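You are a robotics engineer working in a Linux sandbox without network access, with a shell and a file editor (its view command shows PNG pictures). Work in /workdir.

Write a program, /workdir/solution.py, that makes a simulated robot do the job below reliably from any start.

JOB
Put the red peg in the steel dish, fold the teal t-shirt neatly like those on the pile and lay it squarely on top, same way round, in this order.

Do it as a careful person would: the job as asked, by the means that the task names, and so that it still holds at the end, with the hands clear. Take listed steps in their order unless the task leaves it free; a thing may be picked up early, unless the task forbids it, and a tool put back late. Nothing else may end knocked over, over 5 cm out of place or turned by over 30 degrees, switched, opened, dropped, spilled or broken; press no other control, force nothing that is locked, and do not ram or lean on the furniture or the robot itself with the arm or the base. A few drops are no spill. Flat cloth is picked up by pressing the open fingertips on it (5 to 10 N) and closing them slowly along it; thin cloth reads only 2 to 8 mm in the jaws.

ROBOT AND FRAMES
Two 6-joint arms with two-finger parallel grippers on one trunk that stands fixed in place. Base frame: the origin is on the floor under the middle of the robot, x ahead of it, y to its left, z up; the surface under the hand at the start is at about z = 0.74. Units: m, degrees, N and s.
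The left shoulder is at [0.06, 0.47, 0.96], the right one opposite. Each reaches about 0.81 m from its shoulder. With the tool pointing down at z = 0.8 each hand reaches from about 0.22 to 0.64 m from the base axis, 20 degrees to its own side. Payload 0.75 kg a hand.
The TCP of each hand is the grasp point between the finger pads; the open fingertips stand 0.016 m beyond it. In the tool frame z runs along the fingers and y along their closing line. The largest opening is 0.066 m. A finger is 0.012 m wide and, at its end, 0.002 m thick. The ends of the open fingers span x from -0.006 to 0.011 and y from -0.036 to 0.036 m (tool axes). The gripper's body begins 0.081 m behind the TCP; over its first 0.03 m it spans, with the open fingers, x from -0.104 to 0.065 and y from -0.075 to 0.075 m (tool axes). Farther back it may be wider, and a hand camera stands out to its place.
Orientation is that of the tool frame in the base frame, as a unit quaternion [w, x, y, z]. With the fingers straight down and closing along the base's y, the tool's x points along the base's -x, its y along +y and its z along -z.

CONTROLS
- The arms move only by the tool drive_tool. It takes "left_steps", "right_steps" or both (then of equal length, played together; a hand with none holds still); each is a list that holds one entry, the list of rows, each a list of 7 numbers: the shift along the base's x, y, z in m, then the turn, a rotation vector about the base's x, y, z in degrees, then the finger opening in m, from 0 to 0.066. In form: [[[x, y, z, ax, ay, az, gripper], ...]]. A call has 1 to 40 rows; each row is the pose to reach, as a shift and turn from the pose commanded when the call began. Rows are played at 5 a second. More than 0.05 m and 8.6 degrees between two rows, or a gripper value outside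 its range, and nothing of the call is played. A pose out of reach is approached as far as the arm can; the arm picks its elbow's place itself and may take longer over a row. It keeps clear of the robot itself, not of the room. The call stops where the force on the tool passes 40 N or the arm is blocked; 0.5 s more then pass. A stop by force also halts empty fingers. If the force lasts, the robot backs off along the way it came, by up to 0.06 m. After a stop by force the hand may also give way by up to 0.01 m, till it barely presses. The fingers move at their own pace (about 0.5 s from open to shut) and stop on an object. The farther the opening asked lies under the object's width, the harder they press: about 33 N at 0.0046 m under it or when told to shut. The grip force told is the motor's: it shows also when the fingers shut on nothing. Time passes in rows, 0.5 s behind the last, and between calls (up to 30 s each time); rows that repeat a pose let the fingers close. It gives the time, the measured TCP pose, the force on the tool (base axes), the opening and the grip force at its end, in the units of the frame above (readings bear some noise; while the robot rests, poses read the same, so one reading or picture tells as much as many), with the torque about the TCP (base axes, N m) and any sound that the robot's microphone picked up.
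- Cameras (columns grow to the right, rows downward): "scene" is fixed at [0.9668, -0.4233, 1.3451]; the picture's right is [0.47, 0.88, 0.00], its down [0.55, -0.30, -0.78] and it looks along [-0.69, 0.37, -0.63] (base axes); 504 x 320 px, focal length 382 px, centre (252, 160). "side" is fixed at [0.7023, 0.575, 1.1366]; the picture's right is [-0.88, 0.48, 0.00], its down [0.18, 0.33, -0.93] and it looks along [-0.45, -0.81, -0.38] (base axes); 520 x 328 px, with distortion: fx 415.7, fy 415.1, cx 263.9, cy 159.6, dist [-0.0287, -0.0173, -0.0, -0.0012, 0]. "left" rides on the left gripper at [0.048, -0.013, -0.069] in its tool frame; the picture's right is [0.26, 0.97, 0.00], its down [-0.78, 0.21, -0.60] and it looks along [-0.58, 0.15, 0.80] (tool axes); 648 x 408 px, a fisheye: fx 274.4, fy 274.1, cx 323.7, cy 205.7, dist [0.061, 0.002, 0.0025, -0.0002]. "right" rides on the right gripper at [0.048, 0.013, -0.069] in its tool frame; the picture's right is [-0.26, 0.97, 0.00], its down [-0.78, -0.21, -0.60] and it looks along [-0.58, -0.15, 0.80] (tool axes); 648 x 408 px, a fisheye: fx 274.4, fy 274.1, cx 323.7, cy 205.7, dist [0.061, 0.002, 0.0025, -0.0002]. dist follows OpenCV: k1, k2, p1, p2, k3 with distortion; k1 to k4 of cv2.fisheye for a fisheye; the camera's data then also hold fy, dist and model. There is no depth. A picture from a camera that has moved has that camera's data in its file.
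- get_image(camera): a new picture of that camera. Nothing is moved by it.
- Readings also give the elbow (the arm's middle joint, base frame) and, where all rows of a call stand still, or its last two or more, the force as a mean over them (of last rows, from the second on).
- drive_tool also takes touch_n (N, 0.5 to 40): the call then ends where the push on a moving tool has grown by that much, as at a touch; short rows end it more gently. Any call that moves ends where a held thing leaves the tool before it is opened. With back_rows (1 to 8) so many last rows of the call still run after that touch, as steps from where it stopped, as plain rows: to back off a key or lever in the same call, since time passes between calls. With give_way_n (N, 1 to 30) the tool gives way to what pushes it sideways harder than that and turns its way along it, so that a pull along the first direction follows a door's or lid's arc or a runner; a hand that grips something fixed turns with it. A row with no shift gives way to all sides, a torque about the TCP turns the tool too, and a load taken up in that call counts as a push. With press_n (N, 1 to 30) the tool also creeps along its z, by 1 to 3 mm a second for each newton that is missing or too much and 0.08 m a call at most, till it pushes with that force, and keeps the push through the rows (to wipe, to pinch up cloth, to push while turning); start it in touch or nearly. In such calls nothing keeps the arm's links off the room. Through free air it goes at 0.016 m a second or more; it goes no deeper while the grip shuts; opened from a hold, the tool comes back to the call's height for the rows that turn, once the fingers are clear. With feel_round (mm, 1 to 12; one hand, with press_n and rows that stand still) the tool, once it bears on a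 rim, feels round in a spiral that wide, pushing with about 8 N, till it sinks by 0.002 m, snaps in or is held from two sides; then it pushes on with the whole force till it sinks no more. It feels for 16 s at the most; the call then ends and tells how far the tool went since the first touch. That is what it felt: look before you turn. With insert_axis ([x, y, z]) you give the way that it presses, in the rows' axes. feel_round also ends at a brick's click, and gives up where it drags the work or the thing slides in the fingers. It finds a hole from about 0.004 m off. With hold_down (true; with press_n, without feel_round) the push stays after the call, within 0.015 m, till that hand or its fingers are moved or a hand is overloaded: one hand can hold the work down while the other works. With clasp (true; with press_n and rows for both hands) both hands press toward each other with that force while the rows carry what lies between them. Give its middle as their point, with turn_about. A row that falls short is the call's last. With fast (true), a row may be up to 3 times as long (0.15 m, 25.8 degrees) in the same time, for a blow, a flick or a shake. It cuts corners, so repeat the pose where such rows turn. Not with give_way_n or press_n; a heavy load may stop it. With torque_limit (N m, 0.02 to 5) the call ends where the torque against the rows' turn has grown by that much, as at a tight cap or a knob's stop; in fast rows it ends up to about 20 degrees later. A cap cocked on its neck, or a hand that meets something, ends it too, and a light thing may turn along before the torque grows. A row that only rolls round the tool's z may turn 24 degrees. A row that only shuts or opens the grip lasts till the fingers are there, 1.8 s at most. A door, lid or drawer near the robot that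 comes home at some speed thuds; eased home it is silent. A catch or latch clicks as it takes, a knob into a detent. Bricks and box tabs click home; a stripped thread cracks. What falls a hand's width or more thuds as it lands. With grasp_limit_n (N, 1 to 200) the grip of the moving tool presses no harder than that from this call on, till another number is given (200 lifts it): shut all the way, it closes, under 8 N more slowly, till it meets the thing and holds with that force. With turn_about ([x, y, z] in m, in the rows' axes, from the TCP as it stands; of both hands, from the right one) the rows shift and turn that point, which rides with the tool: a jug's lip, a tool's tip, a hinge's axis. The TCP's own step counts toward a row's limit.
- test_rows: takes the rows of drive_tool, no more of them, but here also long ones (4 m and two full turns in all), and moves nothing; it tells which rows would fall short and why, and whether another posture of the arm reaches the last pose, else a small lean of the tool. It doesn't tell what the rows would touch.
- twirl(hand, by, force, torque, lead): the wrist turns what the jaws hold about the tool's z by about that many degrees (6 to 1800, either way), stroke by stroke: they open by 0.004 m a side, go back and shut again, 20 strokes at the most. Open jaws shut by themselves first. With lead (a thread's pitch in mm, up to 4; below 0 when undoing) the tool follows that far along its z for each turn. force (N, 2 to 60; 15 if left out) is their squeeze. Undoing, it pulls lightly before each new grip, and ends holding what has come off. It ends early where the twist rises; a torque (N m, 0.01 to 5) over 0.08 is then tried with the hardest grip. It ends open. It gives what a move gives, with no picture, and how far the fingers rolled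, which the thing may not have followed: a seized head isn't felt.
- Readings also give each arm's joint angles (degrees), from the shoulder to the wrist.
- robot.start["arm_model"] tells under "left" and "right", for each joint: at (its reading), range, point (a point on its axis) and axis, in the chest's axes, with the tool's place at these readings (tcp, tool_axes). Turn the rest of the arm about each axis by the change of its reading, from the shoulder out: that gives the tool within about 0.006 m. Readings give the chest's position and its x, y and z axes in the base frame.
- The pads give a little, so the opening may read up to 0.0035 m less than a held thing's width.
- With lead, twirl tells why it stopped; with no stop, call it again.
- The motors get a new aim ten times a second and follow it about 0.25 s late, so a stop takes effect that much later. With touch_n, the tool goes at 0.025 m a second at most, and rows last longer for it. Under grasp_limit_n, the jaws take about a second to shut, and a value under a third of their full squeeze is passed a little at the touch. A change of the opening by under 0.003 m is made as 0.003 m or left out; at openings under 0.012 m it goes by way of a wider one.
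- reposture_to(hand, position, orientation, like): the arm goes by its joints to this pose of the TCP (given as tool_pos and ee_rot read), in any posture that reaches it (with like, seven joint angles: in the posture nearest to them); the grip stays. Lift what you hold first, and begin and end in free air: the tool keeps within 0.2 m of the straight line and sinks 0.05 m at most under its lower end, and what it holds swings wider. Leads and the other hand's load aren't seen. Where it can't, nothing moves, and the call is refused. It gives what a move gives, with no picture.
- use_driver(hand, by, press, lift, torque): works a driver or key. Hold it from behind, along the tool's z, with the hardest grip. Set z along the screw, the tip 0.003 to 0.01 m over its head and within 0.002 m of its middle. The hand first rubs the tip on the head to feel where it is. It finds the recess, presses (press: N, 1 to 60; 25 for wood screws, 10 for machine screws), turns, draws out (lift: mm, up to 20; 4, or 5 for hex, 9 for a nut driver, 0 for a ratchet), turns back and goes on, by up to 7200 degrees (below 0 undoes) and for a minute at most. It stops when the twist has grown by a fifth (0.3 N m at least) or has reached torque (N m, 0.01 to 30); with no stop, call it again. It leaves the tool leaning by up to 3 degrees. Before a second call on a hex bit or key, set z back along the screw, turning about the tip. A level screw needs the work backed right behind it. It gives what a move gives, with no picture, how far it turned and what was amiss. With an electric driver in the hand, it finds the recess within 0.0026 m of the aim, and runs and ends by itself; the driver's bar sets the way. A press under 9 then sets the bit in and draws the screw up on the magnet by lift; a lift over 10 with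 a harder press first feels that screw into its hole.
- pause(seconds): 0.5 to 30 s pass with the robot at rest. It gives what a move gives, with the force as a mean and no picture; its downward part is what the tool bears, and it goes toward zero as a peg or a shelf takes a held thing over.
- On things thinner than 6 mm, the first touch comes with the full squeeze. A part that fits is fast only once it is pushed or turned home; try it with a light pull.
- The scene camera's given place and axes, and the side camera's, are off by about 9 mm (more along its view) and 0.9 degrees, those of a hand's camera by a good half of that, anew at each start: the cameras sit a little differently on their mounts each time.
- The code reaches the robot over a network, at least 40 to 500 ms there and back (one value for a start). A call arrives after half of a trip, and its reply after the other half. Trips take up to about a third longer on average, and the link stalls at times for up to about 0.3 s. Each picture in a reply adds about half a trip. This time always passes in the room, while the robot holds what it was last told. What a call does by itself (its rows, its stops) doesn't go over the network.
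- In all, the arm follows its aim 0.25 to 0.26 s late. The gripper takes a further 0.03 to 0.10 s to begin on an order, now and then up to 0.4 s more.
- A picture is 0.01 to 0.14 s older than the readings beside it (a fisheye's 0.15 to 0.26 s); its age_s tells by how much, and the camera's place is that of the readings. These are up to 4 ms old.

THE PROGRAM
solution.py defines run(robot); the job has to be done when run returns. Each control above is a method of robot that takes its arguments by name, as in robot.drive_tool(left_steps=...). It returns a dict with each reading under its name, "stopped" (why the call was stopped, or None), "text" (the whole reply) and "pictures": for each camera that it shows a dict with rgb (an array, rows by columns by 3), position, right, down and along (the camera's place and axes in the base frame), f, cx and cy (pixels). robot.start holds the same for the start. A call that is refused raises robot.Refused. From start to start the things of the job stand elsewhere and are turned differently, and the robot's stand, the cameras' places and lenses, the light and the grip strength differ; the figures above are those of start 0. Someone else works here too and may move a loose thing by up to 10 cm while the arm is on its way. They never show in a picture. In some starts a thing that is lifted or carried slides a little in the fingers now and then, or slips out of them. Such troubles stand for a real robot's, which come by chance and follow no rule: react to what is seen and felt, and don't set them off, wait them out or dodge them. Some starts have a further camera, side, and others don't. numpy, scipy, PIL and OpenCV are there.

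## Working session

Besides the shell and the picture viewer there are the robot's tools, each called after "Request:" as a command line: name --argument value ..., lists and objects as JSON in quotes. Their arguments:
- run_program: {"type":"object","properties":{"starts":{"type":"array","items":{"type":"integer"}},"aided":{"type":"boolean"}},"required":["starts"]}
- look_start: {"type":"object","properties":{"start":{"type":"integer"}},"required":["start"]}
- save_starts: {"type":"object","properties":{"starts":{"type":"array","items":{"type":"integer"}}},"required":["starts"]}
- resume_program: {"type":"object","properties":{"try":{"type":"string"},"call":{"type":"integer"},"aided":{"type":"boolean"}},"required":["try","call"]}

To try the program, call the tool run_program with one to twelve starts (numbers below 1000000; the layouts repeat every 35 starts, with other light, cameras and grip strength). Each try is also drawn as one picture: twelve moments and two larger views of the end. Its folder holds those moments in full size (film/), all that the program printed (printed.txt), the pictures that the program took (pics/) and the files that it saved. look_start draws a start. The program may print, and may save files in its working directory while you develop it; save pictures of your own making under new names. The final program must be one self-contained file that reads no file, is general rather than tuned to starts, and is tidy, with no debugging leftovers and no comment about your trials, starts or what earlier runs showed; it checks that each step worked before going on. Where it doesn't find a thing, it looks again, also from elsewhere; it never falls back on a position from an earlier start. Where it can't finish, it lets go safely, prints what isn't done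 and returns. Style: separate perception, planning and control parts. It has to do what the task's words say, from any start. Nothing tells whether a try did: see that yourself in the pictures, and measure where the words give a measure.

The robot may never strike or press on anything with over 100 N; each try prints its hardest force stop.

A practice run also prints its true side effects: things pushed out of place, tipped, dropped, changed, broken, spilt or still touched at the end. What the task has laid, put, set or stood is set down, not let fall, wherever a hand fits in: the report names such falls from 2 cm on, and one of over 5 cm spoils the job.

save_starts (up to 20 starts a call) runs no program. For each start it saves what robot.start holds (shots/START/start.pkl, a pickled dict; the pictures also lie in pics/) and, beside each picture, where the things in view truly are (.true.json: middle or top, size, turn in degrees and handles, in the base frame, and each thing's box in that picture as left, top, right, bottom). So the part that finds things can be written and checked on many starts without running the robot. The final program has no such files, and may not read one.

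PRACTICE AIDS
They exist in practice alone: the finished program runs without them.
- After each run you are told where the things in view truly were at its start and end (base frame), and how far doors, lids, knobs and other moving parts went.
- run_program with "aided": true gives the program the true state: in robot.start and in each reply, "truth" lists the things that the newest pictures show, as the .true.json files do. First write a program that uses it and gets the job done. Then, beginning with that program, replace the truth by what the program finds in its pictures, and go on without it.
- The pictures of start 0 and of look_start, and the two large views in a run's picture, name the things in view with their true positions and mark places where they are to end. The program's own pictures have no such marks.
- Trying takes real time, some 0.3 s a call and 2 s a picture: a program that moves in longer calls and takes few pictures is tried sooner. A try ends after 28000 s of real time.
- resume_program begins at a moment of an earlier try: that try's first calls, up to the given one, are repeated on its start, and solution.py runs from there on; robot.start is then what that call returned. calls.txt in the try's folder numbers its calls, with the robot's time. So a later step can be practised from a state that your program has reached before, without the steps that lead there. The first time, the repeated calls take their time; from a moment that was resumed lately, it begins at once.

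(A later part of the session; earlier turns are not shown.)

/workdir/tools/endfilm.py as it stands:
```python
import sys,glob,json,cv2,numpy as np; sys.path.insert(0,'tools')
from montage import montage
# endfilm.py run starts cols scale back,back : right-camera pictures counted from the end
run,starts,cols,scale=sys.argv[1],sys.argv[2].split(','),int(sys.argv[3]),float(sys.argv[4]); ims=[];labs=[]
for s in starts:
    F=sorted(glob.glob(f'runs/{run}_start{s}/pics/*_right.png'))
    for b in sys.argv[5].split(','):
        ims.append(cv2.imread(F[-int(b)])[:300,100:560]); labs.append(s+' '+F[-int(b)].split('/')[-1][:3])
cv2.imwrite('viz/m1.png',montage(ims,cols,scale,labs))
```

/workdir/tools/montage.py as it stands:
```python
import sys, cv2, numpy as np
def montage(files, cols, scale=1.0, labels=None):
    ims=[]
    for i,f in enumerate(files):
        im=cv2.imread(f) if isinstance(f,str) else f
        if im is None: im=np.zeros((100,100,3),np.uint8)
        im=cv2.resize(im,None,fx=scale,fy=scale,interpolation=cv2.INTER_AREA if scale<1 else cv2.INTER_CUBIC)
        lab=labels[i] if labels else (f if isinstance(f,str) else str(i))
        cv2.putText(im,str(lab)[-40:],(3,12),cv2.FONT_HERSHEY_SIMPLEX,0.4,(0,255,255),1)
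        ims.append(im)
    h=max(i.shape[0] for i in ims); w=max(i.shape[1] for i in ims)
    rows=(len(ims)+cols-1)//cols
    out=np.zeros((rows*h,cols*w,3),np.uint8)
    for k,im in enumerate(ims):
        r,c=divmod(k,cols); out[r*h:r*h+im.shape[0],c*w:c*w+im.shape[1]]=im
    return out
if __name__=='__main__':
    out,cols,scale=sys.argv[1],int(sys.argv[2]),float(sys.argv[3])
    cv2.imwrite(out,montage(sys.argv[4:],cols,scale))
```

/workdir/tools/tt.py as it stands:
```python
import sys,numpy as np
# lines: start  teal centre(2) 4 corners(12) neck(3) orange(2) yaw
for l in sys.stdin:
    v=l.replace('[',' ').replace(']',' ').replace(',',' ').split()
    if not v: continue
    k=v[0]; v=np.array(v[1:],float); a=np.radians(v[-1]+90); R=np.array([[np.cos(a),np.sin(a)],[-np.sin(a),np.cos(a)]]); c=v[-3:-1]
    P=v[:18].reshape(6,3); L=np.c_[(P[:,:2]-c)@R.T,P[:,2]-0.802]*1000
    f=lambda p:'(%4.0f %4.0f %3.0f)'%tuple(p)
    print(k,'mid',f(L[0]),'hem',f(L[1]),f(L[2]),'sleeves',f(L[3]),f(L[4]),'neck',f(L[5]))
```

Request:
run_program --starts '[93,100,99,70,72,73,74,77,78,80,87,90]'

```text
start 93: the program ran to its end; ended at 329 s after 186 calls; force stops 0; side effects: none; picture: runs/030_start93/film.png
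truly, at the start (base frame, m): red peg middle [0.225, -0.143, 0.748], turned -67.0 degrees; tee dish top [0.51, -0.3, 0.744], turned -90.0 degrees; teal t-shirt middle [0.454, 0.187, 0.742], its own corners (two of the hem, then the upper outer ends) [[0.27, -0.031, 0.742], [0.189, 0.292, 0.742], [0.504, 0.46, 0.743], [0.627, -0.029, 0.743]], the middle of its top edge [0.651, 0.237, 0.742], 100% lying open; folded orange t-shirt middle [0.307, -0.367, 0.792], turned -91.0 degrees; folded yellow t-shirt middle [0.318, -0.369, 0.771], turned -90.0 degrees; folded red t-shirt middle [0.311, -0.366, 0.75], turned -93.0 degrees; steel dish middle [0.51, -0.3, 0.754], turned -90.0 degrees
truly, at the end (base frame, m): red peg middle [0.502, -0.299, 0.752], turned 89.0 degrees; tee dish top [0.51, -0.3, 0.744], turned -90.0 degrees; teal t-shirt middle [0.314, -0.36, 0.815], its own corners (two of the hem, then the upper outer ends) [[0.412, -0.291, 0.811], [0.411, -0.405, 0.808], [0.363, -0.303, 0.82], [0.353, -0.432, 0.817]], the middle of its top edge [0.43, -0.361, 0.804], 28% lying open; steel dish middle [0.51, -0.3, 0.754], turned -90.0 degrees; folded orange t-shirt middle [0.32, -0.369, 0.792], turned -93.0 degrees; folded yellow t-shirt middle [0.331, -0.372, 0.771], turned -92.0 degrees; folded red t-shirt middle [0.327, -0.372, 0.75], turned -94.0 degrees; red peg box middle [0.38, -0.555, 0.755], turned -3.0 degrees; green key cap middle [0.32, 0.535, 0.75], turned 180.0 degrees; silver key cap middle [0.245, 0.535, 0.75], turned 180.0 degrees; purple whitener bottle middle [0.48, -0.66, 0.775], turned -90.0 degrees; silver key cap middle [0.32, 0.59, 0.75], turned 180.0 degrees; yellow laundry soap middle [0.245, -0.555, 0.755], turned 3.0 degrees; black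 display block middle [0.415, 0.59, 0.746], turned -90.0 degrees; silver key cap middle [0.245, 0.59, 0.75], turned 180.0 degrees; green starch box middle [0.37, -0.65, 0.756], turned 1.0 degrees
truly, parts that move: brown carton left wall turns from 90 (shut) to 0 (open) degrees: 2 at the start, 2 to 2 on the way, 2 at the end; brown carton left bottom flap turns from 90 (shut) to 0 (open) degrees: 0 at the start, 0 to 0 on the way, 0 at the end; brown carton left top flap turns from 90 (shut) to 0 (open) degrees: 0 at the start, 0 to 0 on the way, 0 at the end
Done.

start 100: the program ran to its end; ended at 368 s after 185 calls; force stops 0; side effects: none; picture: runs/030_start100/film.png
truly, at the start (base frame, m): red peg middle [0.389, -0.111, 0.748], turned -7.0 degrees; tee dish top [0.56, -0.3, 0.744], turned -90.0 degrees; teal t-shirt middle [0.453, 0.127, 0.742], its own corners (two of the hem, then the upper outer ends) [[0.246, -0.069, 0.742], [0.202, 0.261, 0.742], [0.534, 0.392, 0.743], [0.6, -0.108, 0.743]], the middle of its top edge [0.654, 0.153, 0.742], 100% lying open; folded orange t-shirt middle [0.349, -0.401, 0.792], turned -85.0 degrees; folded yellow t-shirt middle [0.362, -0.397, 0.771], turned -84.0 degrees; steel dish middle [0.56, -0.3, 0.754], turned -90.0 degrees; folded red t-shirt middle [0.356, -0.394, 0.75], turned -86.0 degrees; red peg box middle [0.43, -0.555, 0.755], turned -3.0 degrees
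truly, at the end (base frame, m): red peg middle [0.554, -0.298, 0.752], turned -93.0 degrees; tee dish top [0.557, -0.301, 0.744], turned -90.0 degrees; teal t-shirt middle [0.346, -0.404, 0.816], its own corners (two of the hem, then the upper outer ends) [[0.441, -0.358, 0.805], [0.437, -0.438, 0.807], [0.398, -0.353, 0.827], [0.414, -0.448, 0.812]], the middle of its top edge [0.46, -0.395, 0.804], 26% lying open; steel dish middle [0.557, -0.301, 0.754], turned -90.0 degrees; folded orange t-shirt middle [0.362, -0.398, 0.792], turned -85.0 degrees; folded yellow t-shirt middle [0.375, -0.392, 0.771], turned -84.0 degrees; folded red t-shirt middle [0.371, -0.394, 0.75], turned -86.0 degrees; red peg box middle [0.43, -0.556, 0.755], turned -3.0 degrees; green key cap middle [0.37, 0.535, 0.75], turned 180.0 degrees; purple whitener bottle middle [0.53, -0.66, 0.775], turned -90.0 degrees; yellow laundry soap middle [0.294, -0.563, 0.755], turned -2.0 degrees; green starch box middle [0.42, -0.65, 0.756], turned 1.0 degrees
truly, parts that move: brown carton left wall turns from 90 (shut) to 0 (open) degrees: 2 at the start, 2 to 2 on the way, 2 at the end; brown carton left bottom flap turns from 90 (shut) to 0 (open) degrees: 0 at the start, 0 to 0 on the way, 0 at the end; brown carton left top flap turns from 90 (shut) to 0 (open) degrees: 0 at the start, 0 to 0 on the way, 0 at the end
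Done.

start 99: the program ran to its end; ended at 295 s after 188 calls; force stops 0; side effects: none; picture: runs/030_start99/film.png
truly, at the start (base frame, m): red peg middle [0.345, -0.155, 0.748], turned 178.0 degrees; tee dish top [0.56, -0.35, 0.744], turned -90.0 degrees; teal t-shirt middle [0.486, 0.114, 0.742], its own corners (two of the hem, then the upper outer ends) [[0.292, -0.095, 0.742], [0.226, 0.232, 0.742], [0.549, 0.384, 0.743], [0.648, -0.111, 0.743]], the middle of its top edge [0.685, 0.154, 0.742], 100% lying open; folded orange t-shirt middle [0.352, -0.445, 0.792], turned -90.0 degrees; folded yellow t-shirt middle [0.365, -0.446, 0.771], turned -89.0 degrees; folded red t-shirt middle [0.356, -0.442, 0.75], turned -91.0 degrees; steel dish middle [0.56, -0.35, 0.754], turned -90.0 degrees
truly, at the end (base frame, m): red peg middle [0.554, -0.348, 0.752], turned 89.0 degrees; tee dish top [0.56, -0.35, 0.744], turned -90.0 degrees; teal t-shirt middle [0.359, -0.44, 0.815], its own corners (two of the hem, then the upper outer ends) [[0.446, -0.394, 0.806], [0.417, -0.53, 0.804], [0.427, -0.404, 0.815], [0.416, -0.503, 0.818]], the middle of its top edge [0.479, -0.438, 0.798], 30% lying open; steel dish middle [0.56, -0.35, 0.754], turned -90.0 degrees; folded orange t-shirt middle [0.361, -0.443, 0.792], turned -92.0 degrees; folded yellow t-shirt middle [0.372, -0.445, 0.771], turned -91.0 degrees; folded red t-shirt middle [0.369, -0.445, 0.75], turned -92.0 degrees; silver key cap middle [0.295, 0.485, 0.75], turned 180.0 degrees; green key cap middle [0.37, 0.485, 0.75], turned 180.0 degrees; red peg box middle [0.43, -0.605, 0.755], turned -3.0 degrees; silver key cap middle [0.295, 0.54, 0.75], turned 180.0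 degrees; silver key cap middle [0.37, 0.54, 0.75], turned 180.0 degrees; black display block middle [0.465, 0.54, 0.746], turned -90.0 degrees; purple whitener bottle middle [0.53, -0.71, 0.775], turned -90.0 degrees; red key cap middle [0.295, 0.595, 0.75], turned 180.0 degrees; silver key cap middle [0.37, 0.595, 0.75], turned 180.0 degrees
truly, parts that move: brown carton left wall turns from 90 (shut) to 0 (open) degrees: 2 at the start, 2 to 2 on the way, 2 at the end; brown carton left bottom flap turns from 90 (shut) to 0 (open) degrees: 0 at the start, 0 to 0 on the way, 0 at the end; brown carton left top flap turns from 90 (shut) to 0 (open) degrees: 0 at the start, 0 to 0 on the way, 0 at the end
Done.

start 70: the program ran to its end; ended at 303 s after 180 calls; force stops 0; side effects: none; picture: runs/030_start70/film.png
truly, at the start (base frame, m): red peg middle [0.318, -0.205, 0.748], turned -177.0 degrees; tee dish top [0.56, -0.35, 0.744], turned -90.0 degrees; teal t-shirt middle [0.492, 0.151, 0.742], its own corners (two of the hem, then the upper outer ends) [[0.312, -0.07, 0.742], [0.225, 0.252, 0.742], [0.537, 0.425, 0.743], [0.668, -0.062, 0.743]], the middle of its top edge [0.688, 0.204, 0.742], 100% lying open; folded orange t-shirt middle [0.345, -0.433, 0.792], turned -87.0 degrees; folded yellow t-shirt middle [0.358, -0.431, 0.771], turned -86.0 degrees; steel dish middle [0.56, -0.35, 0.754], turned -90.0 degrees; folded red t-shirt middle [0.351, -0.428, 0.75], turned -89.0 degrees; red peg box middle [0.43, -0.605, 0.755], turned -3.0 degrees; yellow laundry soap middle [0.295, -0.605, 0.755], turned 3.0 degrees
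truly, at the end (base frame, m): red peg middle [0.552, -0.348, 0.752], turned 89.0 degrees; tee dish top [0.56, -0.35, 0.744], turned -90.0 degrees; teal t-shirt middle [0.346, -0.429, 0.814], its own corners (two of the hem, then the upper outer ends) [[0.438, -0.356, 0.806], [0.438, -0.508, 0.806], [0.39, -0.376, 0.818], [0.395, -0.448, 0.809]], the middle of its top edge [0.462, -0.426, 0.804], 29% lying open; steel dish middle [0.56, -0.35, 0.754], turned -90.0 degrees; folded orange t-shirt middle [0.354, -0.434, 0.792], turned -89.0 degrees; folded yellow t-shirt middle [0.367, -0.433, 0.771], turned -89.0 degrees; folded red t-shirt middle [0.363, -0.432, 0.75], turned -89.0 degrees; green key cap middle [0.37, 0.485, 0.75], turned 180.0 degrees; red peg box middle [0.43, -0.605, 0.755], turned -3.0 degrees; silver key cap middle [0.37, 0.54, 0.75], turned 180.0 degrees; black display block middle [0.465, 0.54, 0.746], turned -90.0 degrees; purple whitener bottle middle [0.53, -0.71, 0.775], turned -90.0 degrees; yellow laundry soap middle [0.295, -0.605, 0.755], turned 3.0 degrees; silver key cap middle [0.37, 0.595, 0.75], turned 180.0 degrees; green starch box middle [0.42, -0.7, 0.756], turned 1.0 degrees
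truly, parts that move: brown carton left wall turns from 90 (shut) to 0 (open) degrees: 2 at the start, 2 to 2 on the way, 2 at the end; brown carton left bottom flap turns from 90 (shut) to 0 (open) degrees: 0 at the start, 0 to 0 on the way, 0 at the end; brown carton left top flap turns from 90 (shut) to 0 (open) degrees: 0 at the start, 0 to 0 on the way, 0 at the end
Done.

start 72: the program ran to its end; ended at 339 s after 188 calls; force stops 1, the hardest at 48 N; side effects: none; picture: runs/030_start72/film.png
truly, at the start (base frame, m): red peg middle [0.306, -0.18, 0.748], turned 37.0 degrees; tee dish top [0.56, -0.35, 0.744], turned -90.0 degrees; teal t-shirt middle [0.471, 0.111, 0.742], its own corners (two of the hem, then the upper outer ends) [[0.265, -0.086, 0.742], [0.219, 0.243, 0.742], [0.55, 0.377, 0.743], [0.62, -0.123, 0.743]], the middle of its top edge [0.672, 0.139, 0.742], 100% lying open; folded orange t-shirt middle [0.347, -0.411, 0.792], turned -90.0 degrees; steel dish middle [0.56, -0.35, 0.754], turned -90.0 degrees; folded yellow t-shirt middle [0.36, -0.412, 0.771], turned -89.0 degrees; folded red t-shirt middle [0.351, -0.409, 0.75], turned -91.0 degrees; red peg box middle [0.43, -0.605, 0.755], turned -3.0 degrees; yellow laundry soap middle [0.295, -0.605, 0.755], turned 3.0 degrees; purple whitener bottle middle [0.53, -0.71, 0.775], turned -90.0 degrees; green starch box middle [0.42, -0.7, 0.756], turned 1.0 degrees
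truly, at the end (base frame, m): red peg middle [0.553, -0.35, 0.752], turned -91.0 degrees; tee dish top [0.56, -0.35, 0.744], turned -90.0 degrees; teal t-shirt middle [0.348, -0.404, 0.814], its own corners (two of the hem, then the upper outer ends) [[0.44, -0.344, 0.808], [0.433, -0.494, 0.81], [0.394, -0.356, 0.819], [0.403, -0.446, 0.807]], the middle of its top edge [0.468, -0.401, 0.804], 30% lying open; steel dish middle [0.56, -0.35, 0.754], turned -90.0 degrees; folded orange t-shirt middle [0.355, -0.41, 0.792], turned -91.0 degrees; folded yellow t-shirt middle [0.366, -0.411, 0.771], turned -91.0 degrees; folded red t-shirt middle [0.362, -0.411, 0.75], turned -92.0 degrees; green key cap middle [0.37, 0.485, 0.75], turned 180.0 degrees; silver key cap middle [0.295, 0.485, 0.75], turned 180.0 degrees; red peg box middle [0.43, -0.605, 0.755], turned -3.0 degrees; silver key cap middle [0.37, 0.54, 0.75], turned 180.0 degrees; silver key cap middle [0.295, 0.54, 0.75], turned 180.0 degrees; black display block middle [0.465, 0.54, 0.746], turned -90.0 degrees; purple whitener bottle middle [0.53, -0.71, 0.775], turned -90.0 degrees; silver key cap middle [0.37, 0.595, 0.75], turned 180.0 degrees; red key cap middle [0.295, 0.595, 0.75], turned 180.0 degrees
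truly, parts that move: brown carton left wall turns from 90 (shut) to 0 (open) degrees: 2 at the start, 2 to 2 on the way, 2 at the end; brown carton left bottom flap turns from 90 (shut) to 0 (open) degrees: 0 at the start, 0 to 0 on the way, 0 at the end
Done.

start 73: the program ran to its end; ended at 304 s after 186 calls; force stops 1, the hardest at 40 N; side effects: none; picture: runs/030_start73/film.png
truly, at the start (base frame, m): red peg middle [0.437, -0.194, 0.748], turned 38.0 degrees; tee dish top [0.56, -0.35, 0.744], turned -90.0 degrees; teal t-shirt middle [0.517, 0.13, 0.742], its own corners (two of the hem, then the upper outer ends) [[0.31, -0.066, 0.742], [0.265, 0.264, 0.742], [0.597, 0.395, 0.743], [0.665, -0.105, 0.743]], the middle of its top edge [0.718, 0.157, 0.742], 100% lying open; folded orange t-shirt middle [0.342, -0.424, 0.792], turned -88.0 degrees; folded yellow t-shirt middle [0.355, -0.423, 0.771], turned -87.0 degrees; folded red t-shirt middle [0.347, -0.42, 0.75], turned -90.0 degrees; steel dish middle [0.56, -0.35, 0.754], turned -90.0 degrees
truly, at the end (base frame, m): red peg middle [0.556, -0.354, 0.752], turned -88.0 degrees; tee dish top [0.557, -0.351, 0.744], turned -90.0 degrees; teal t-shirt middle [0.348, -0.408, 0.816], its own corners (two of the hem, then the upper outer ends) [[0.448, -0.33, 0.802], [0.431, -0.45, 0.805], [0.378, -0.36, 0.815], [0.429, -0.447, 0.813]], the middle of its top edge [0.462, -0.422, 0.803], 28% lying open; steel dish middle [0.557, -0.351, 0.754], turned -90.0 degrees; folded orange t-shirt middle [0.349, -0.418, 0.792], turned -90.0 degrees; folded yellow t-shirt middle [0.361, -0.418, 0.771], turned -90.0 degrees; folded red t-shirt middle [0.357, -0.417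, 0.75], turned -90.0 degrees; green key cap middle [0.37, 0.485, 0.75], turned 180.0 degrees; silver key cap middle [0.295, 0.485, 0.75], turned 180.0 degrees; red peg box middle [0.43, -0.605, 0.755], turned -3.0 degrees; silver key cap middle [0.37, 0.54, 0.75], turned 180.0 degrees; silver key cap middle [0.295, 0.54, 0.75], turned 180.0 degrees; black display block middle [0.465, 0.54, 0.746], turned -90.0 degrees; purple whitener bottle middle [0.53, -0.71, 0.775], turned -90.0 degrees; yellow laundry soap middle [0.295, -0.605, 0.755], turned 3.0 degrees; silver key cap middle [0.37, 0.595, 0.75], turned 180.0 degrees
truly, parts that move: brown carton left wall turns from 90 (shut) to 0 (open) degrees: 2 at the start, 2 to 2 on the way, 2 at the end; brown carton left bottom flap turns from 90 (shut) to 0 (open) degrees: 0 at the start, 0 to 0 on the way, 0 at the end; brown carton left top flap turns from 90 (shut) to 0 (open) degrees: 0 at the start, 0 to 0 on the way, 0 at the end
Done.

start 74: the program ran to its end; ended at 427 s after 205 calls; force stops 0; side effects: none; picture: runs/030_start74/film.png
truly, at the start (base frame, m): red peg middle [0.341, -0.177, 0.748], turned 46.0 degrees; tee dish top [0.51, -0.35, 0.744], turned -90.0 degrees; teal t-shirt middle [0.431, 0.15, 0.742], its own corners (two of the hem, then the upper outer ends) [[0.219, -0.041, 0.742], [0.183, 0.29, 0.742], [0.518, 0.413, 0.743], [0.573, -0.089, 0.743]], the middle of its top edge [0.633, 0.172, 0.742], 100% lying open; folded orange t-shirt middle [0.294, -0.401, 0.792], turned -92.0 degrees; folded yellow t-shirt middle [0.305, -0.403, 0.771], turned -91.0 degrees; folded red t-shirt middle [0.298, -0.4, 0.75], turned -93.0 degrees; red peg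 box middle [0.38, -0.605, 0.755], turned -3.0 degrees; steel dish middle [0.51, -0.35, 0.754], turned -90.0 degrees; yellow laundry soap middle [0.245, -0.605, 0.755], turned 3.0 degrees; green starch box middle [0.37, -0.7, 0.756], turned 1.0 degrees; purple whitener bottle middle [0.48, -0.71, 0.775], turned -90.0 degrees; blue detergent bar middle [0.24, -0.7, 0.753], turned -2.0 degrees
truly, at the end (base frame, m): red peg middle [0.505, -0.352, 0.752], turned -88.0 degrees; tee dish top [0.51, -0.35, 0.744], turned -90.0 degrees; teal t-shirt middle [0.308, -0.392, 0.816], its own corners (two of the hem, then the upper outer ends) [[0.414, -0.316, 0.806], [0.391, -0.419, 0.808], [0.349, -0.343, 0.818], [0.369, -0.448, 0.813]], the middle of its top edge [0.426, -0.401, 0.804], 28% lying open; steel dish middle [0.51, -0.35, 0.754], turned -90.0 degrees; folded orange t-shirt middle [0.314, -0.396, 0.792], turned -94.0 degrees; folded yellow t-shirt middle [0.324, -0.399, 0.771], turned -93.0 degrees; folded red t-shirt middle [0.32, -0.399, 0.75], turned -94.0 degrees; green key cap middle [0.32, 0.485, 0.75], turned 180.0 degrees; silver key cap middle [0.245, 0.485, 0.75], turned 180.0 degrees; red peg box middle [0.38, -0.605, 0.755], turned -3.0 degrees; silver key cap middle [0.32, 0.54, 0.75], turned -180.0 degrees; black display block middle [0.415, 0.54, 0.746], turned -90.0 degrees; silver key cap middle [0.245, 0.54, 0.75], turned -180.0 degrees; purple whitener bottle middle [0.48, -0.71, 0.775], turned -90.0 degrees; yellow laundry soap middle [0.245, -0.605, 0.755], turned 3.0 degrees; green starch box middle [0.37, -0.7, 0.756], turned 1.0 degrees
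truly, parts that move: brown carton left wall turns from 90 (shut) to 0 (open) degrees: 2 at the start, 2 to 2 on the way, 2 at the end; brown carton left bottom flap turns from 90 (shut) to 0 (open) degrees: 0 at the start, 0 to 0 on the way, 0 at the end
Done.

start 77: the program ran to its end; ended at 325 s after 188 calls; force stops 0; side effects: none; picture: runs/030_start77/film.png
truly, at the start (base frame, m): red peg middle [0.386, -0.184, 0.748], turned 26.0 degrees; tee dish top [0.51, -0.35, 0.744], turned -90.0 degrees; teal t-shirt middle [0.453, 0.11, 0.742], its own corners (two of the hem, then the upper outer ends) [[0.254, -0.095, 0.742], [0.196, 0.233, 0.742], [0.522, 0.378, 0.743], [0.61, -0.118, 0.743]], the middle of its top edge [0.653, 0.145, 0.742], 100% lying open; folded orange t-shirt middle [0.302, -0.422, 0.792], turned -91.0 degrees; folded yellow t-shirt middle [0.313, -0.425, 0.771], turned -90.0 degrees; steel dish middle [0.51, -0.35, 0.754], turned -90.0 degrees; folded red t-shirt middle [0.306, -0.421, 0.75], turned -93.0 degrees
truly, at the end (base frame, m): red peg middle [0.503, -0.347, 0.752], turned -87.0 degrees; tee dish top [0.51, -0.35, 0.744], turned -90.0 degrees; teal t-shirt middle [0.305, -0.418, 0.815], its own corners (two of the hem, then the upper outer ends) [[0.412, -0.372, 0.806], [0.4, -0.522, 0.811], [0.354, -0.363, 0.827], [0.344, -0.492, 0.817]], the middle of its top edge [0.417, -0.418, 0.804], 27% lying open; steel dish middle [0.51, -0.35, 0.754], turned -90.0 degrees; folded orange t-shirt middle [0.315, -0.418, 0.792], turned -93.0 degrees; folded yellow t-shirt middle [0.325, -0.422, 0.771], turned -93.0 degrees; folded red t-shirt middle [0.321, -0.422, 0.75], turned -94.0 degrees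; green key cap middle [0.32, 0.485, 0.75], turned 180.0 degrees; silver key cap middle [0.245, 0.485, 0.75], turned 180.0 degrees; red peg box middle [0.38, -0.605, 0.755], turned -3.0 degrees; silver key cap middle [0.32, 0.54, 0.75], turned 180.0 degrees; silver key cap middle [0.245, 0.54, 0.75], turned 180.0 degrees; black display block middle [0.415, 0.54, 0.746], turned -90.0 degrees; purple whitener bottle middle [0.48, -0.71, 0.775], turned -90.0 degrees; yellow laundry soap middle [0.245, -0.605, 0.755], turned 3.0 degrees; silver key cap middle [0.32, 0.595, 0.75], turned 180.0 degrees
truly, parts that move: brown carton left wall turns from 90 (shut) to 0 (open) degrees: 2 at the start, 2 to 2 on the way, 2 at the end; brown carton left bottom flap turns from 90 (shut) to 0 (open) degrees: 0 at the start, 0 to 0 on the way, 0 at the end; brown carton left top flap turns from 90 (shut) to 0 (open) degrees: 0 at the start, 0 to 0 on the way, 0 at the end
Done.

start 78: the program ran to its end; ended at 371 s after 185 calls; force stops 0; side effects: none; picture: runs/030_start78/film.png
truly, at the start (base frame, m): red peg middle [0.49, -0.211, 0.748], turned -106.0 degrees; tee dish top [0.56, -0.35, 0.744], turned -90.0 degrees; teal t-shirt middle [0.498, 0.147, 0.742], its own corners (two of the hem, then the upper outer ends) [[0.321, -0.077, 0.742], [0.23, 0.243, 0.742], [0.539, 0.421, 0.743], [0.677, -0.065, 0.743]], the middle of its top edge [0.693, 0.202, 0.742], 100% lying open; folded orange t-shirt middle [0.344, -0.417, 0.792], turned -94.0 degrees; folded yellow t-shirt middle [0.354, -0.422, 0.771], turned -93.0 degrees; folded red t-shirt middle [0.348, -0.418, 0.75], turned -95.0 degrees; steel dish middle [0.56, -0.35, 0.754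], turned -90.0 degrees; red peg box middle [0.43, -0.605, 0.755], turned -3.0 degrees; yellow laundry soap middle [0.295, -0.605, 0.755], turned 3.0 degrees
truly, at the end (base frame, m): red peg middle [0.552, -0.348, 0.752], turned 89.0 degrees; tee dish top [0.56, -0.351, 0.744], turned -90.0 degrees; teal t-shirt middle [0.334, -0.424, 0.815], its own corners (two of the hem, then the upper outer ends) [[0.428, -0.394, 0.807], [0.405, -0.487, 0.807], [0.394, -0.401, 0.816], [0.404, -0.483, 0.809]], the middle of its top edge [0.455, -0.439, 0.8], 28% lying open; steel dish middle [0.56, -0.351, 0.754], turned -90.0 degrees; folded orange t-shirt middle [0.339, -0.421, 0.792], turned -96.0 degrees; folded yellow t-shirt middle [0.349, -0.427, 0.771], turned -96.0 degrees; folded red t-shirt middle [0.347, -0.427, 0.75], turned -96.0 degrees; silver key cap middle [0.295, 0.485, 0.75], turned 180.0 degrees; green key cap middle [0.37, 0.485, 0.75], turned 180.0 degrees; red peg box middle [0.43, -0.605, 0.755], turned -3.0 degrees; silver key cap middle [0.295, 0.54, 0.75], turned -180.0 degrees; silver key cap middle [0.37, 0.54, 0.75], turned -180.0 degrees; black display block middle [0.465, 0.54, 0.746], turned -90.0 degrees; purple whitener bottle middle [0.53, -0.71, 0.775], turned -90.0 degrees; yellow laundry soap middle [0.295, -0.605, 0.755], turned 3.0 degrees; red key cap middle [0.295, 0.595, 0.75], turned 180.0 degrees
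truly, parts that move: brown carton left wall turns from 90 (shut) to 0 (open) degrees: 2 at the start, 2 to 2 on the way, 2 at the end; brown carton left bottom flap turns from 90 (shut) to 0 (open) degrees: 0 at the start, 0 to 0 on the way, 0 at the end
Done.

start 80: the program ran to its end; ended at 311 s after 196 calls; force stops 0; side effects: none; picture: runs/030_start80/film.png
truly, at the start (base frame, m): red peg middle [0.321, -0.154, 0.748], turned 130.0 degrees; tee dish top [0.51, -0.3, 0.744], turned -90.0 degrees; teal t-shirt middle [0.455, 0.173, 0.742], its own corners (two of the hem, then the upper outer ends) [[0.214, 0.022, 0.742], [0.235, 0.354, 0.742], [0.586, 0.418, 0.743], [0.554, -0.086, 0.743]], the middle of its top edge [0.658, 0.161, 0.742], 100% lying open; folded orange t-shirt middle [0.307, -0.352, 0.792], turned -90.0 degrees; folded yellow t-shirt middle [0.32, -0.353, 0.771], turned -89.0 degrees; folded red t-shirt middle [0.311, -0.35, 0.75], turned -91.0 degrees; steel dish middle [0.51, -0.3, 0.754], turned -90.0 degrees
truly, at the end (base frame, m): red peg middle [0.506, -0.297, 0.752], turned 88.0 degrees; tee dish top [0.507, -0.301, 0.744], turned -90.0 degrees; teal t-shirt middle [0.315, -0.344, 0.814], its own corners (two of the hem, then the upper outer ends) [[0.389, -0.283, 0.809], [0.374, -0.436, 0.812], [0.385, -0.309, 0.81], [0.387, -0.398, 0.803]], the middle of its top edge [0.447, -0.341, 0.797], 31% lying open; steel dish middle [0.507, -0.301, 0.754], turned -90.0 degrees; folded orange t-shirt middle [0.326, -0.349, 0.792], turned -92.0 degrees; folded yellow t-shirt middle [0.337, -0.35, 0.771], turned -90.0 degrees; folded red t-shirt middle [0.331, -0.351, 0.75], turned -92.0 degrees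; red peg box middle [0.38, -0.555, 0.755], turned -3.0 degrees; green key cap middle [0.32, 0.535, 0.75], turned 180.0 degrees; silver key cap middle [0.245, 0.535, 0.75], turned 180.0 degrees; purple whitener bottle middle [0.48, -0.66, 0.775], turned -90.0 degrees; silver key cap middle [0.32, 0.59, 0.75], turned 180.0 degrees; black display block middle [0.415, 0.59, 0.746], turned -90.0 degrees; yellow laundry soap middle [0.245, -0.555, 0.755], turned 3.0 degrees; silver key cap middle [0.245, 0.59, 0.75], turned 180.0 degrees; green starch box middle [0.37, -0.65, 0.756], turned 1.0 degrees
truly, parts that move: brown carton left wall turns from 90 (shut) to 0 (open) degrees: 2 at the start, 2 to 2 on the way, 2 at the end; brown carton left bottom flap turns from 90 (shut) to 0 (open) degrees: 0 at the start, 0 to 0 on the way, 0 at the end; brown carton left top flap turns from 90 (shut) to 0 (open) degrees: 0 at the start, 0 to 0 on the way, 0 at the end
Done.

start 87: the program ran to its end; ended at 347 s after 197 calls; force stops 1, the hardest at 40 N; side effects: none; picture: runs/030_start87/film.png
truly, at the start (base frame, m): red peg middle [0.3, -0.123, 0.748], turned -127.0 degrees; tee dish top [0.51, -0.35, 0.744], turned -90.0 degrees; teal t-shirt middle [0.45, 0.072, 0.743], its own corners (two of the hem, then the upper outer ends) [[0.248, -0.124, 0.743], [0.199, 0.206, 0.743], [0.53, 0.336, 0.743], [0.595, -0.163, 0.743]], the middle of its top edge [0.651, 0.098, 0.742], 100% lying open; folded orange t-shirt middle [0.304, -0.406, 0.792], turned -88.0 degrees; folded yellow t-shirt middle [0.317, -0.405, 0.771], turned -87.0 degrees; folded red t-shirt middle [0.31, -0.402, 0.75], turned -89.0 degrees; steel dish middle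 [0.51, -0.35, 0.754], turned -90.0 degrees; red peg box middle [0.38, -0.605, 0.755], turned -3.0 degrees; yellow laundry soap middle [0.245, -0.605, 0.755], turned 3.0 degrees
truly, at the end (base frame, m): red peg middle [0.507, -0.361, 0.752], turned 93.0 degrees; tee dish top [0.509, -0.35, 0.744], turned -90.0 degrees; teal t-shirt middle [0.32, -0.397, 0.814], its own corners (two of the hem, then the upper outer ends) [[0.419, -0.376, 0.807], [0.419, -0.472, 0.808], [0.379, -0.36, 0.82], [0.375, -0.449, 0.81]], the middle of its top edge [0.43, -0.386, 0.804], 27% lying open; steel dish middle [0.509, -0.35, 0.754], turned -90.0 degrees; folded orange t-shirt middle [0.325, -0.401, 0.792], turned -91.0 degrees; folded yellow t-shirt middle [0.337, -0.402, 0.771], turned -90.0 degrees; folded red t-shirt middle [0.331, -0.404, 0.75], turned -91.0 degrees; green key cap middle [0.32, 0.485, 0.75], turned 180.0 degrees; silver key cap middle [0.245, 0.485, 0.75], turned 180.0 degrees; red peg box middle [0.38, -0.605, 0.755], turned -3.0 degrees; silver key cap middle [0.32, 0.54, 0.75], turned 180.0 degrees; silver key cap middle [0.245, 0.54, 0.75], turned 180.0 degrees; black display block middle [0.415, 0.54, 0.746], turned -90.0 degrees; purple whitener bottle middle [0.48, -0.71, 0.775], turned -90.0 degrees; yellow laundry soap middle [0.245, -0.605, 0.755], turned 3.0 degrees; green starch box middle [0.37, -0.7, 0.756], turned 1.0 degrees
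truly, parts that move: brown carton left wall turns from 90 (shut) to 0 (open) degrees: 2 at the start, 2 to 2 on the way, 2 at the end; brown carton left bottom flap turns from 90 (shut) to 0 (open) degrees: 0 at the start, 0 to 0 on the way, 0 at the end; brown carton left top flap turns from 90 (shut) to 0 (open) degrees: 0 at the start, 0 to 0 on the way, 0 at the end
Done.

start 90: the program ran to its end; ended at 313 s after 185 calls; force stops 0; side effects: none; picture: runs/030_start90/film.png
truly, at the start (base frame, m): red peg middle [0.462, -0.204, 0.748], turned 0.0 degrees; tee dish top [0.56, -0.35, 0.744], turned -90.0 degrees; teal t-shirt middle [0.508, 0.145, 0.742], its own corners (two of the hem, then the upper outer ends) [[0.289, -0.038, 0.742], [0.265, 0.294, 0.742], [0.604, 0.405, 0.743], [0.641, -0.098, 0.743]], the middle of its top edge [0.71, 0.16, 0.742], 100% lying open; folded orange t-shirt middle [0.351, -0.348, 0.792], turned -97.0 degrees; folded yellow t-shirt middle [0.361, -0.356, 0.771], turned -96.0 degrees; folded red t-shirt middle [0.355, -0.352, 0.75], turned -98.0 degrees; steel dish middle [0.56, -0.35, 0.754], turned -90.0 degrees; red peg box middle [0.43, -0.605, 0.755], turned -3.0 degrees; yellow laundry soap middle [0.295, -0.605, 0.755], turned 3.0 degrees
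truly, at the end (base frame, m): red peg middle [0.557, -0.352, 0.752], turned -93.0 degrees; tee dish top [0.565, -0.351, 0.744], turned -90.0 degrees; teal t-shirt middle [0.331, -0.341, 0.814], its own corners (two of the hem, then the upper outer ends) [[0.426, -0.29, 0.81], [0.411, -0.441, 0.806], [0.374, -0.285, 0.816], [0.373, -0.412, 0.811]], the middle of its top edge [0.447, -0.364, 0.804], 30% lying open; steel dish middle [0.565, -0.351, 0.754], turned -90.0 degrees; folded orange t-shirt middle [0.342, -0.344, 0.792], turned -99.0 degrees; folded yellow t-shirt middle [0.351, -0.353, 0.771], turned -99.0 degrees; folded red t-shirt middle [0.349, -0.352, 0.75], turned -99.0 degrees; green key cap middle [0.37, 0.485, 0.75], turned 180.0 degrees; red peg box middle [0.43, -0.605, 0.755], turned -3.0 degrees; silver key cap middle [0.37, 0.54, 0.75], turned 180.0 degrees; black display block middle [0.465, 0.54, 0.746], turned -90.0 degrees; purple whitener bottle middle [0.53, -0.71, 0.775], turned -90.0 degrees; yellow laundry soap middle [0.295, -0.605, 0.755], turned 3.0 degrees; green starch box middle [0.42, -0.7, 0.756], turned 1.0 degrees
Done.
```

```bash
cd /workdir; python3 tools/tt.py <<'EOF'
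93 [0.314, -0.36, 0.815] [[0.412, -0.291, 0.811], [0.411, -0.405, 0.808], [0.363, -0.303, 0.82], [0.353, -0.432, 0.817]] [0.43, -0.361, 0.804] 0.32 -0.369 -93
100 [0.346, -0.404, 0.816] [[0.441, -0.358, 0.805], [0.437, -0.438, 0.807], [0.398, -0.353, 0.827], [0.414, -0.448, 0.812]] [0.46, -0.395, 0.804] 0.362 -0.398 -85
99 [0.359, -0.44, 0.815] [[0.446, -0.394, 0.806], [0.417, -0.53, 0.804], [0.427, -0.404, 0.815], [0.416, -0.503, 0.818]] [0.479, -0.438, 0.798] 0.361 -0.443 -92
70 [0.346, -0.429, 0.814] [[0.438, -0.356, 0.806], [0.438, -0.508, 0.806], [0.39, -0.376, 0.818], [0.395, -0.448, 0.809]] [0.462, -0.426, 0.804] 0.354 -0.434 -89
72 [0.348, -0.404, 0.814] [[0.44, -0.344, 0.808], [0.433, -0.494, 0.81], [0.394, -0.356, 0.819], [0.403, -0.446, 0.807]] [0.468, -0.401, 0.804] 0.355 -0.41 -91
73 [0.348, -0.408, 0.816] [[0.448, -0.33, 0.802], [0.431, -0.45, 0.805], [0.378, -0.36, 0.815], [0.429, -0.447, 0.813]] [0.462, -0.422, 0.803] 0.349 -0.418 -90
74 [0.308, -0.392, 0.816] [[0.414, -0.316, 0.806], [0.391, -0.419, 0.808], [0.349, -0.343, 0.818], [0.369, -0.448, 0.813]] [0.426, -0.401, 0.804] 0.314 -0.396 -94
77 [0.305, -0.418, 0.815] [[0.412, -0.372, 0.806], [0.4, -0.522, 0.811], [0.354, -0.363, 0.827], [0.344, -0.492, 0.817]] [0.417, -0.418, 0.804] 0.315 -0.418 -93
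78 [0.334, -0.424, 0.815] [[0.428, -0.394, 0.807], [0.405, -0.487, 0.807], [0.394, -0.401, 0.816], [0.404, -0.483, 0.809]] [0.455, -0.439, 0.8] 0.339 -0.421 -96
80 [0.315, -0.344, 0.814] [[0.389, -0.283, 0.809], [0.374, -0.436, 0.812], [0.385, -0.309, 0.81], [0.387, -0.398, 0.803]] [0.447, -0.341, 0.797] 0.326 -0.349 -92
87 [0.32, -0.397, 0.814] [[0.419, -0.376, 0.807], [0.419, -0.472, 0.808], [0.379, -0.36, 0.82], [0.375, -0.449, 0.81]] [0.43, -0.386, 0.804] 0.325 -0.401 -91
90 [0.331, -0.341, 0.814] [[0.426, -0.29, 0.81], [0.411, -0.441, 0.806], [0.374, -0.285, 0.816], [0.373, -0.412, 0.811]] [0.447, -0.364, 0.804] 0.342 -0.344 -99
EOF
python3 tools/endfilm.py 030 93,100,99,70,72,73,74,77,78,80,87,90 4 0.85 3
```

```text
93 mid (  -6    9  13) hem (  88   83   9) (  93  -31   6) sleeves (  39   68  18) (  36  -61  15) neck ( 109   14   2)
100 mid ( -16   -5  14) hem (  82   33   3) (  71  -46   5) sleeves (  40   42  25) (  47  -54  10) neck (  98   -6   2)
99 mid (  -2    3  13) hem (  83   52   4) (  59  -85   2) sleeves (  65   41  13) (  57  -58  16) neck ( 118    9  -4)
70 mid (  -8    5  12) hem (  85   77   4) (  83  -75   4) sleeves (  37   57  16) (  41  -15   7) neck ( 108    6   2)
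72 mid (  -7    6  12) hem (  84   67   6) (  79  -83   8) sleeves (  38   55  17) (  49  -35   5) neck ( 113   11   2)
73 mid (  -1   10  14) hem (  99   88   0) (  82  -32   3) sleeves (  29   58  13) (  80  -29  11) neck ( 113   -4   1)
74 mid (  -6    4  14) hem (  94   87   4) (  78  -18   6) sleeves (  31   55  16) (  58  -48  11) neck ( 112    3   2)
77 mid ( -10   -1  13) hem (  94   51   4) (  90  -99   9) sleeves (  36   57  25) (  33  -72  15) neck ( 102    5   2)
78 mid (  -5   -4  13) hem (  86   36   5) (  73  -59   5) sleeves (  53   26  14) (  71  -55   7) neck ( 117   -6  -2)
80 mid ( -11    5  12) hem (  61   68   7) (  51  -85  10) sleeves (  58   42   8) (  63  -47   1) neck ( 121   12  -5)
87 mid (  -5    4  12) hem (  94   27   5) (  95  -69   6) sleeves (  53   42  18) (  51  -47   8) neck ( 105   17   2)
90 mid ( -11    1  12) hem (  75   66   8) (  83  -85   4) sleeves (  22   63  14) (  41  -62   9) neck ( 107   -3   2)
```

View /workdir/viz/m1.png

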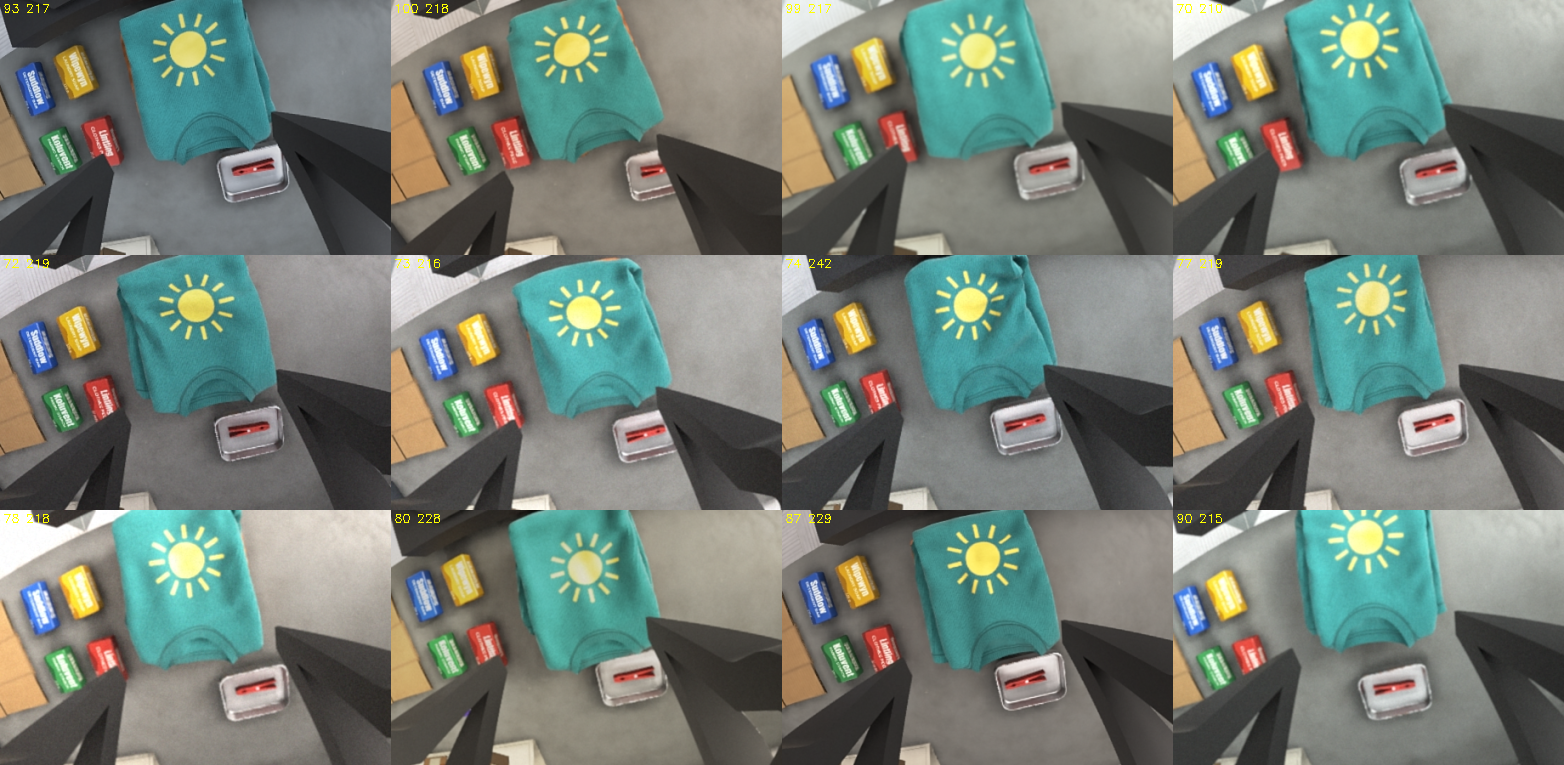

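```bash
cd /workdir; ls runs/030_start74; ls runs/030_start74/film; ls runs/030_start74/pics | tail -12; cat runs/030_start74/pics/$(ls runs/030_start74/pics | grep json | tail -1); echo; tail -5 runs/030_start74/calls.txt | cut -c1-300; cat tools/result.py
```

```text
calls.txt
film
film.png
pics
printed.txt
solution.py
00_0s.png
01_23s.png
02_51s.png
03_69s.png
04_94s.png
05_117s.png
06_150s.png
07_193s.png
08_242s.png
09_289s.png
10_362s.png
11_427s.png
212_right.json
212_right.png
219_right.json
219_right.png
221_right.json
221_right.png
242_right.json
242_right.png
245_right.json
245_right.png
246_right.json
246_right.png
{"position": [0.52, -0.2985, 1.0501], "right": [0.9963, -0.0855, -0.0126], "down": [-0.0669, -0.8551, 0.5141], "along": [-0.0548, -0.5114, -0.8576], "f": 274.4, "cx": 323.7, "cy": 205.7, "fy": 274.1, "dist": [0.061, 0.002, 0.0025, -0.0002], "model": "fisheye", "age_s": 0.238}
201 420.6 s drive_tool
202 421.1 s get_image
203 424.9 s drive_tool
204 425.4 s get_image
205 426.2 s get_image
import sys,pickle,re; sys.path.insert(0,'tools')
from geo import *; from montage import montage
from strip import fuse
# result.py run starts cols scale tag [pilefile]: top view in the top plate's true frame (from END lines or viz/piles.txt)
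run,starts,cols,scale,tag=sys.argv[1],sys.argv[2].split(','),int(sys.argv[3]),float(sys.argv[4]),sys.argv[5]
ims=[];labs=[]
for s in starts:
    A=pickle.load(open(f'runs/{run}_start{s}/pics.pkl','rb')); L=open(f'runs/{run}_start{s}/log.txt').read().split('\n')
    E={(d:=eval(l[6:]))['name']:d for l in L if l.startswith('  END')}
    if 'folded orange t-shirt' in E: o=E['folded orange t-shirt']; c=np.array(o['centre'][:2]); a=np.radians(o['yaw']+90)
    else:
        m=[re.search(r'pile \(\(\[(.*?)\], (\S+)\)',l) for l in L if 'THINGS' in l][-1]; c=np.array(eval(m[1])); a=np.radians(float(m[2]))
    S,T=np.meshgrid(np.arange(.16,-.16,-.001),np.arange(.15,-.15,-.001),indexing='ij')
    P=np.stack([c[0]+S*np.cos(a)-T*np.sin(a),c[1]+S*np.sin(a)+T*np.cos(a),np.full_like(S,0.815)],-1)
    ps=[p for tg,k,p in A if tg==tag and k!='scene']
    if not ps: continue
    im=fuse(ps[-1:],P); im=np.clip(im*(150/np.percentile(im[80:240,80:220,1],60)),0,255).astype(np.uint8)
    for tt in(-0.0945,0.0945): im[46:275:3,int((.15-tt)*1000)]=(0,0,255)
    for ss in(-0.1145,0.1145): im[int((.16-ss)*1000),55:245:3]=(0,0,255)
    ims.append(im); labs.append(s+' '+re.sub(r"[{}' ]|0(?=\.)",'',L[0]))
cv2.imwrite('viz/m1.png',montage(ims,cols,scale,labs))
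```

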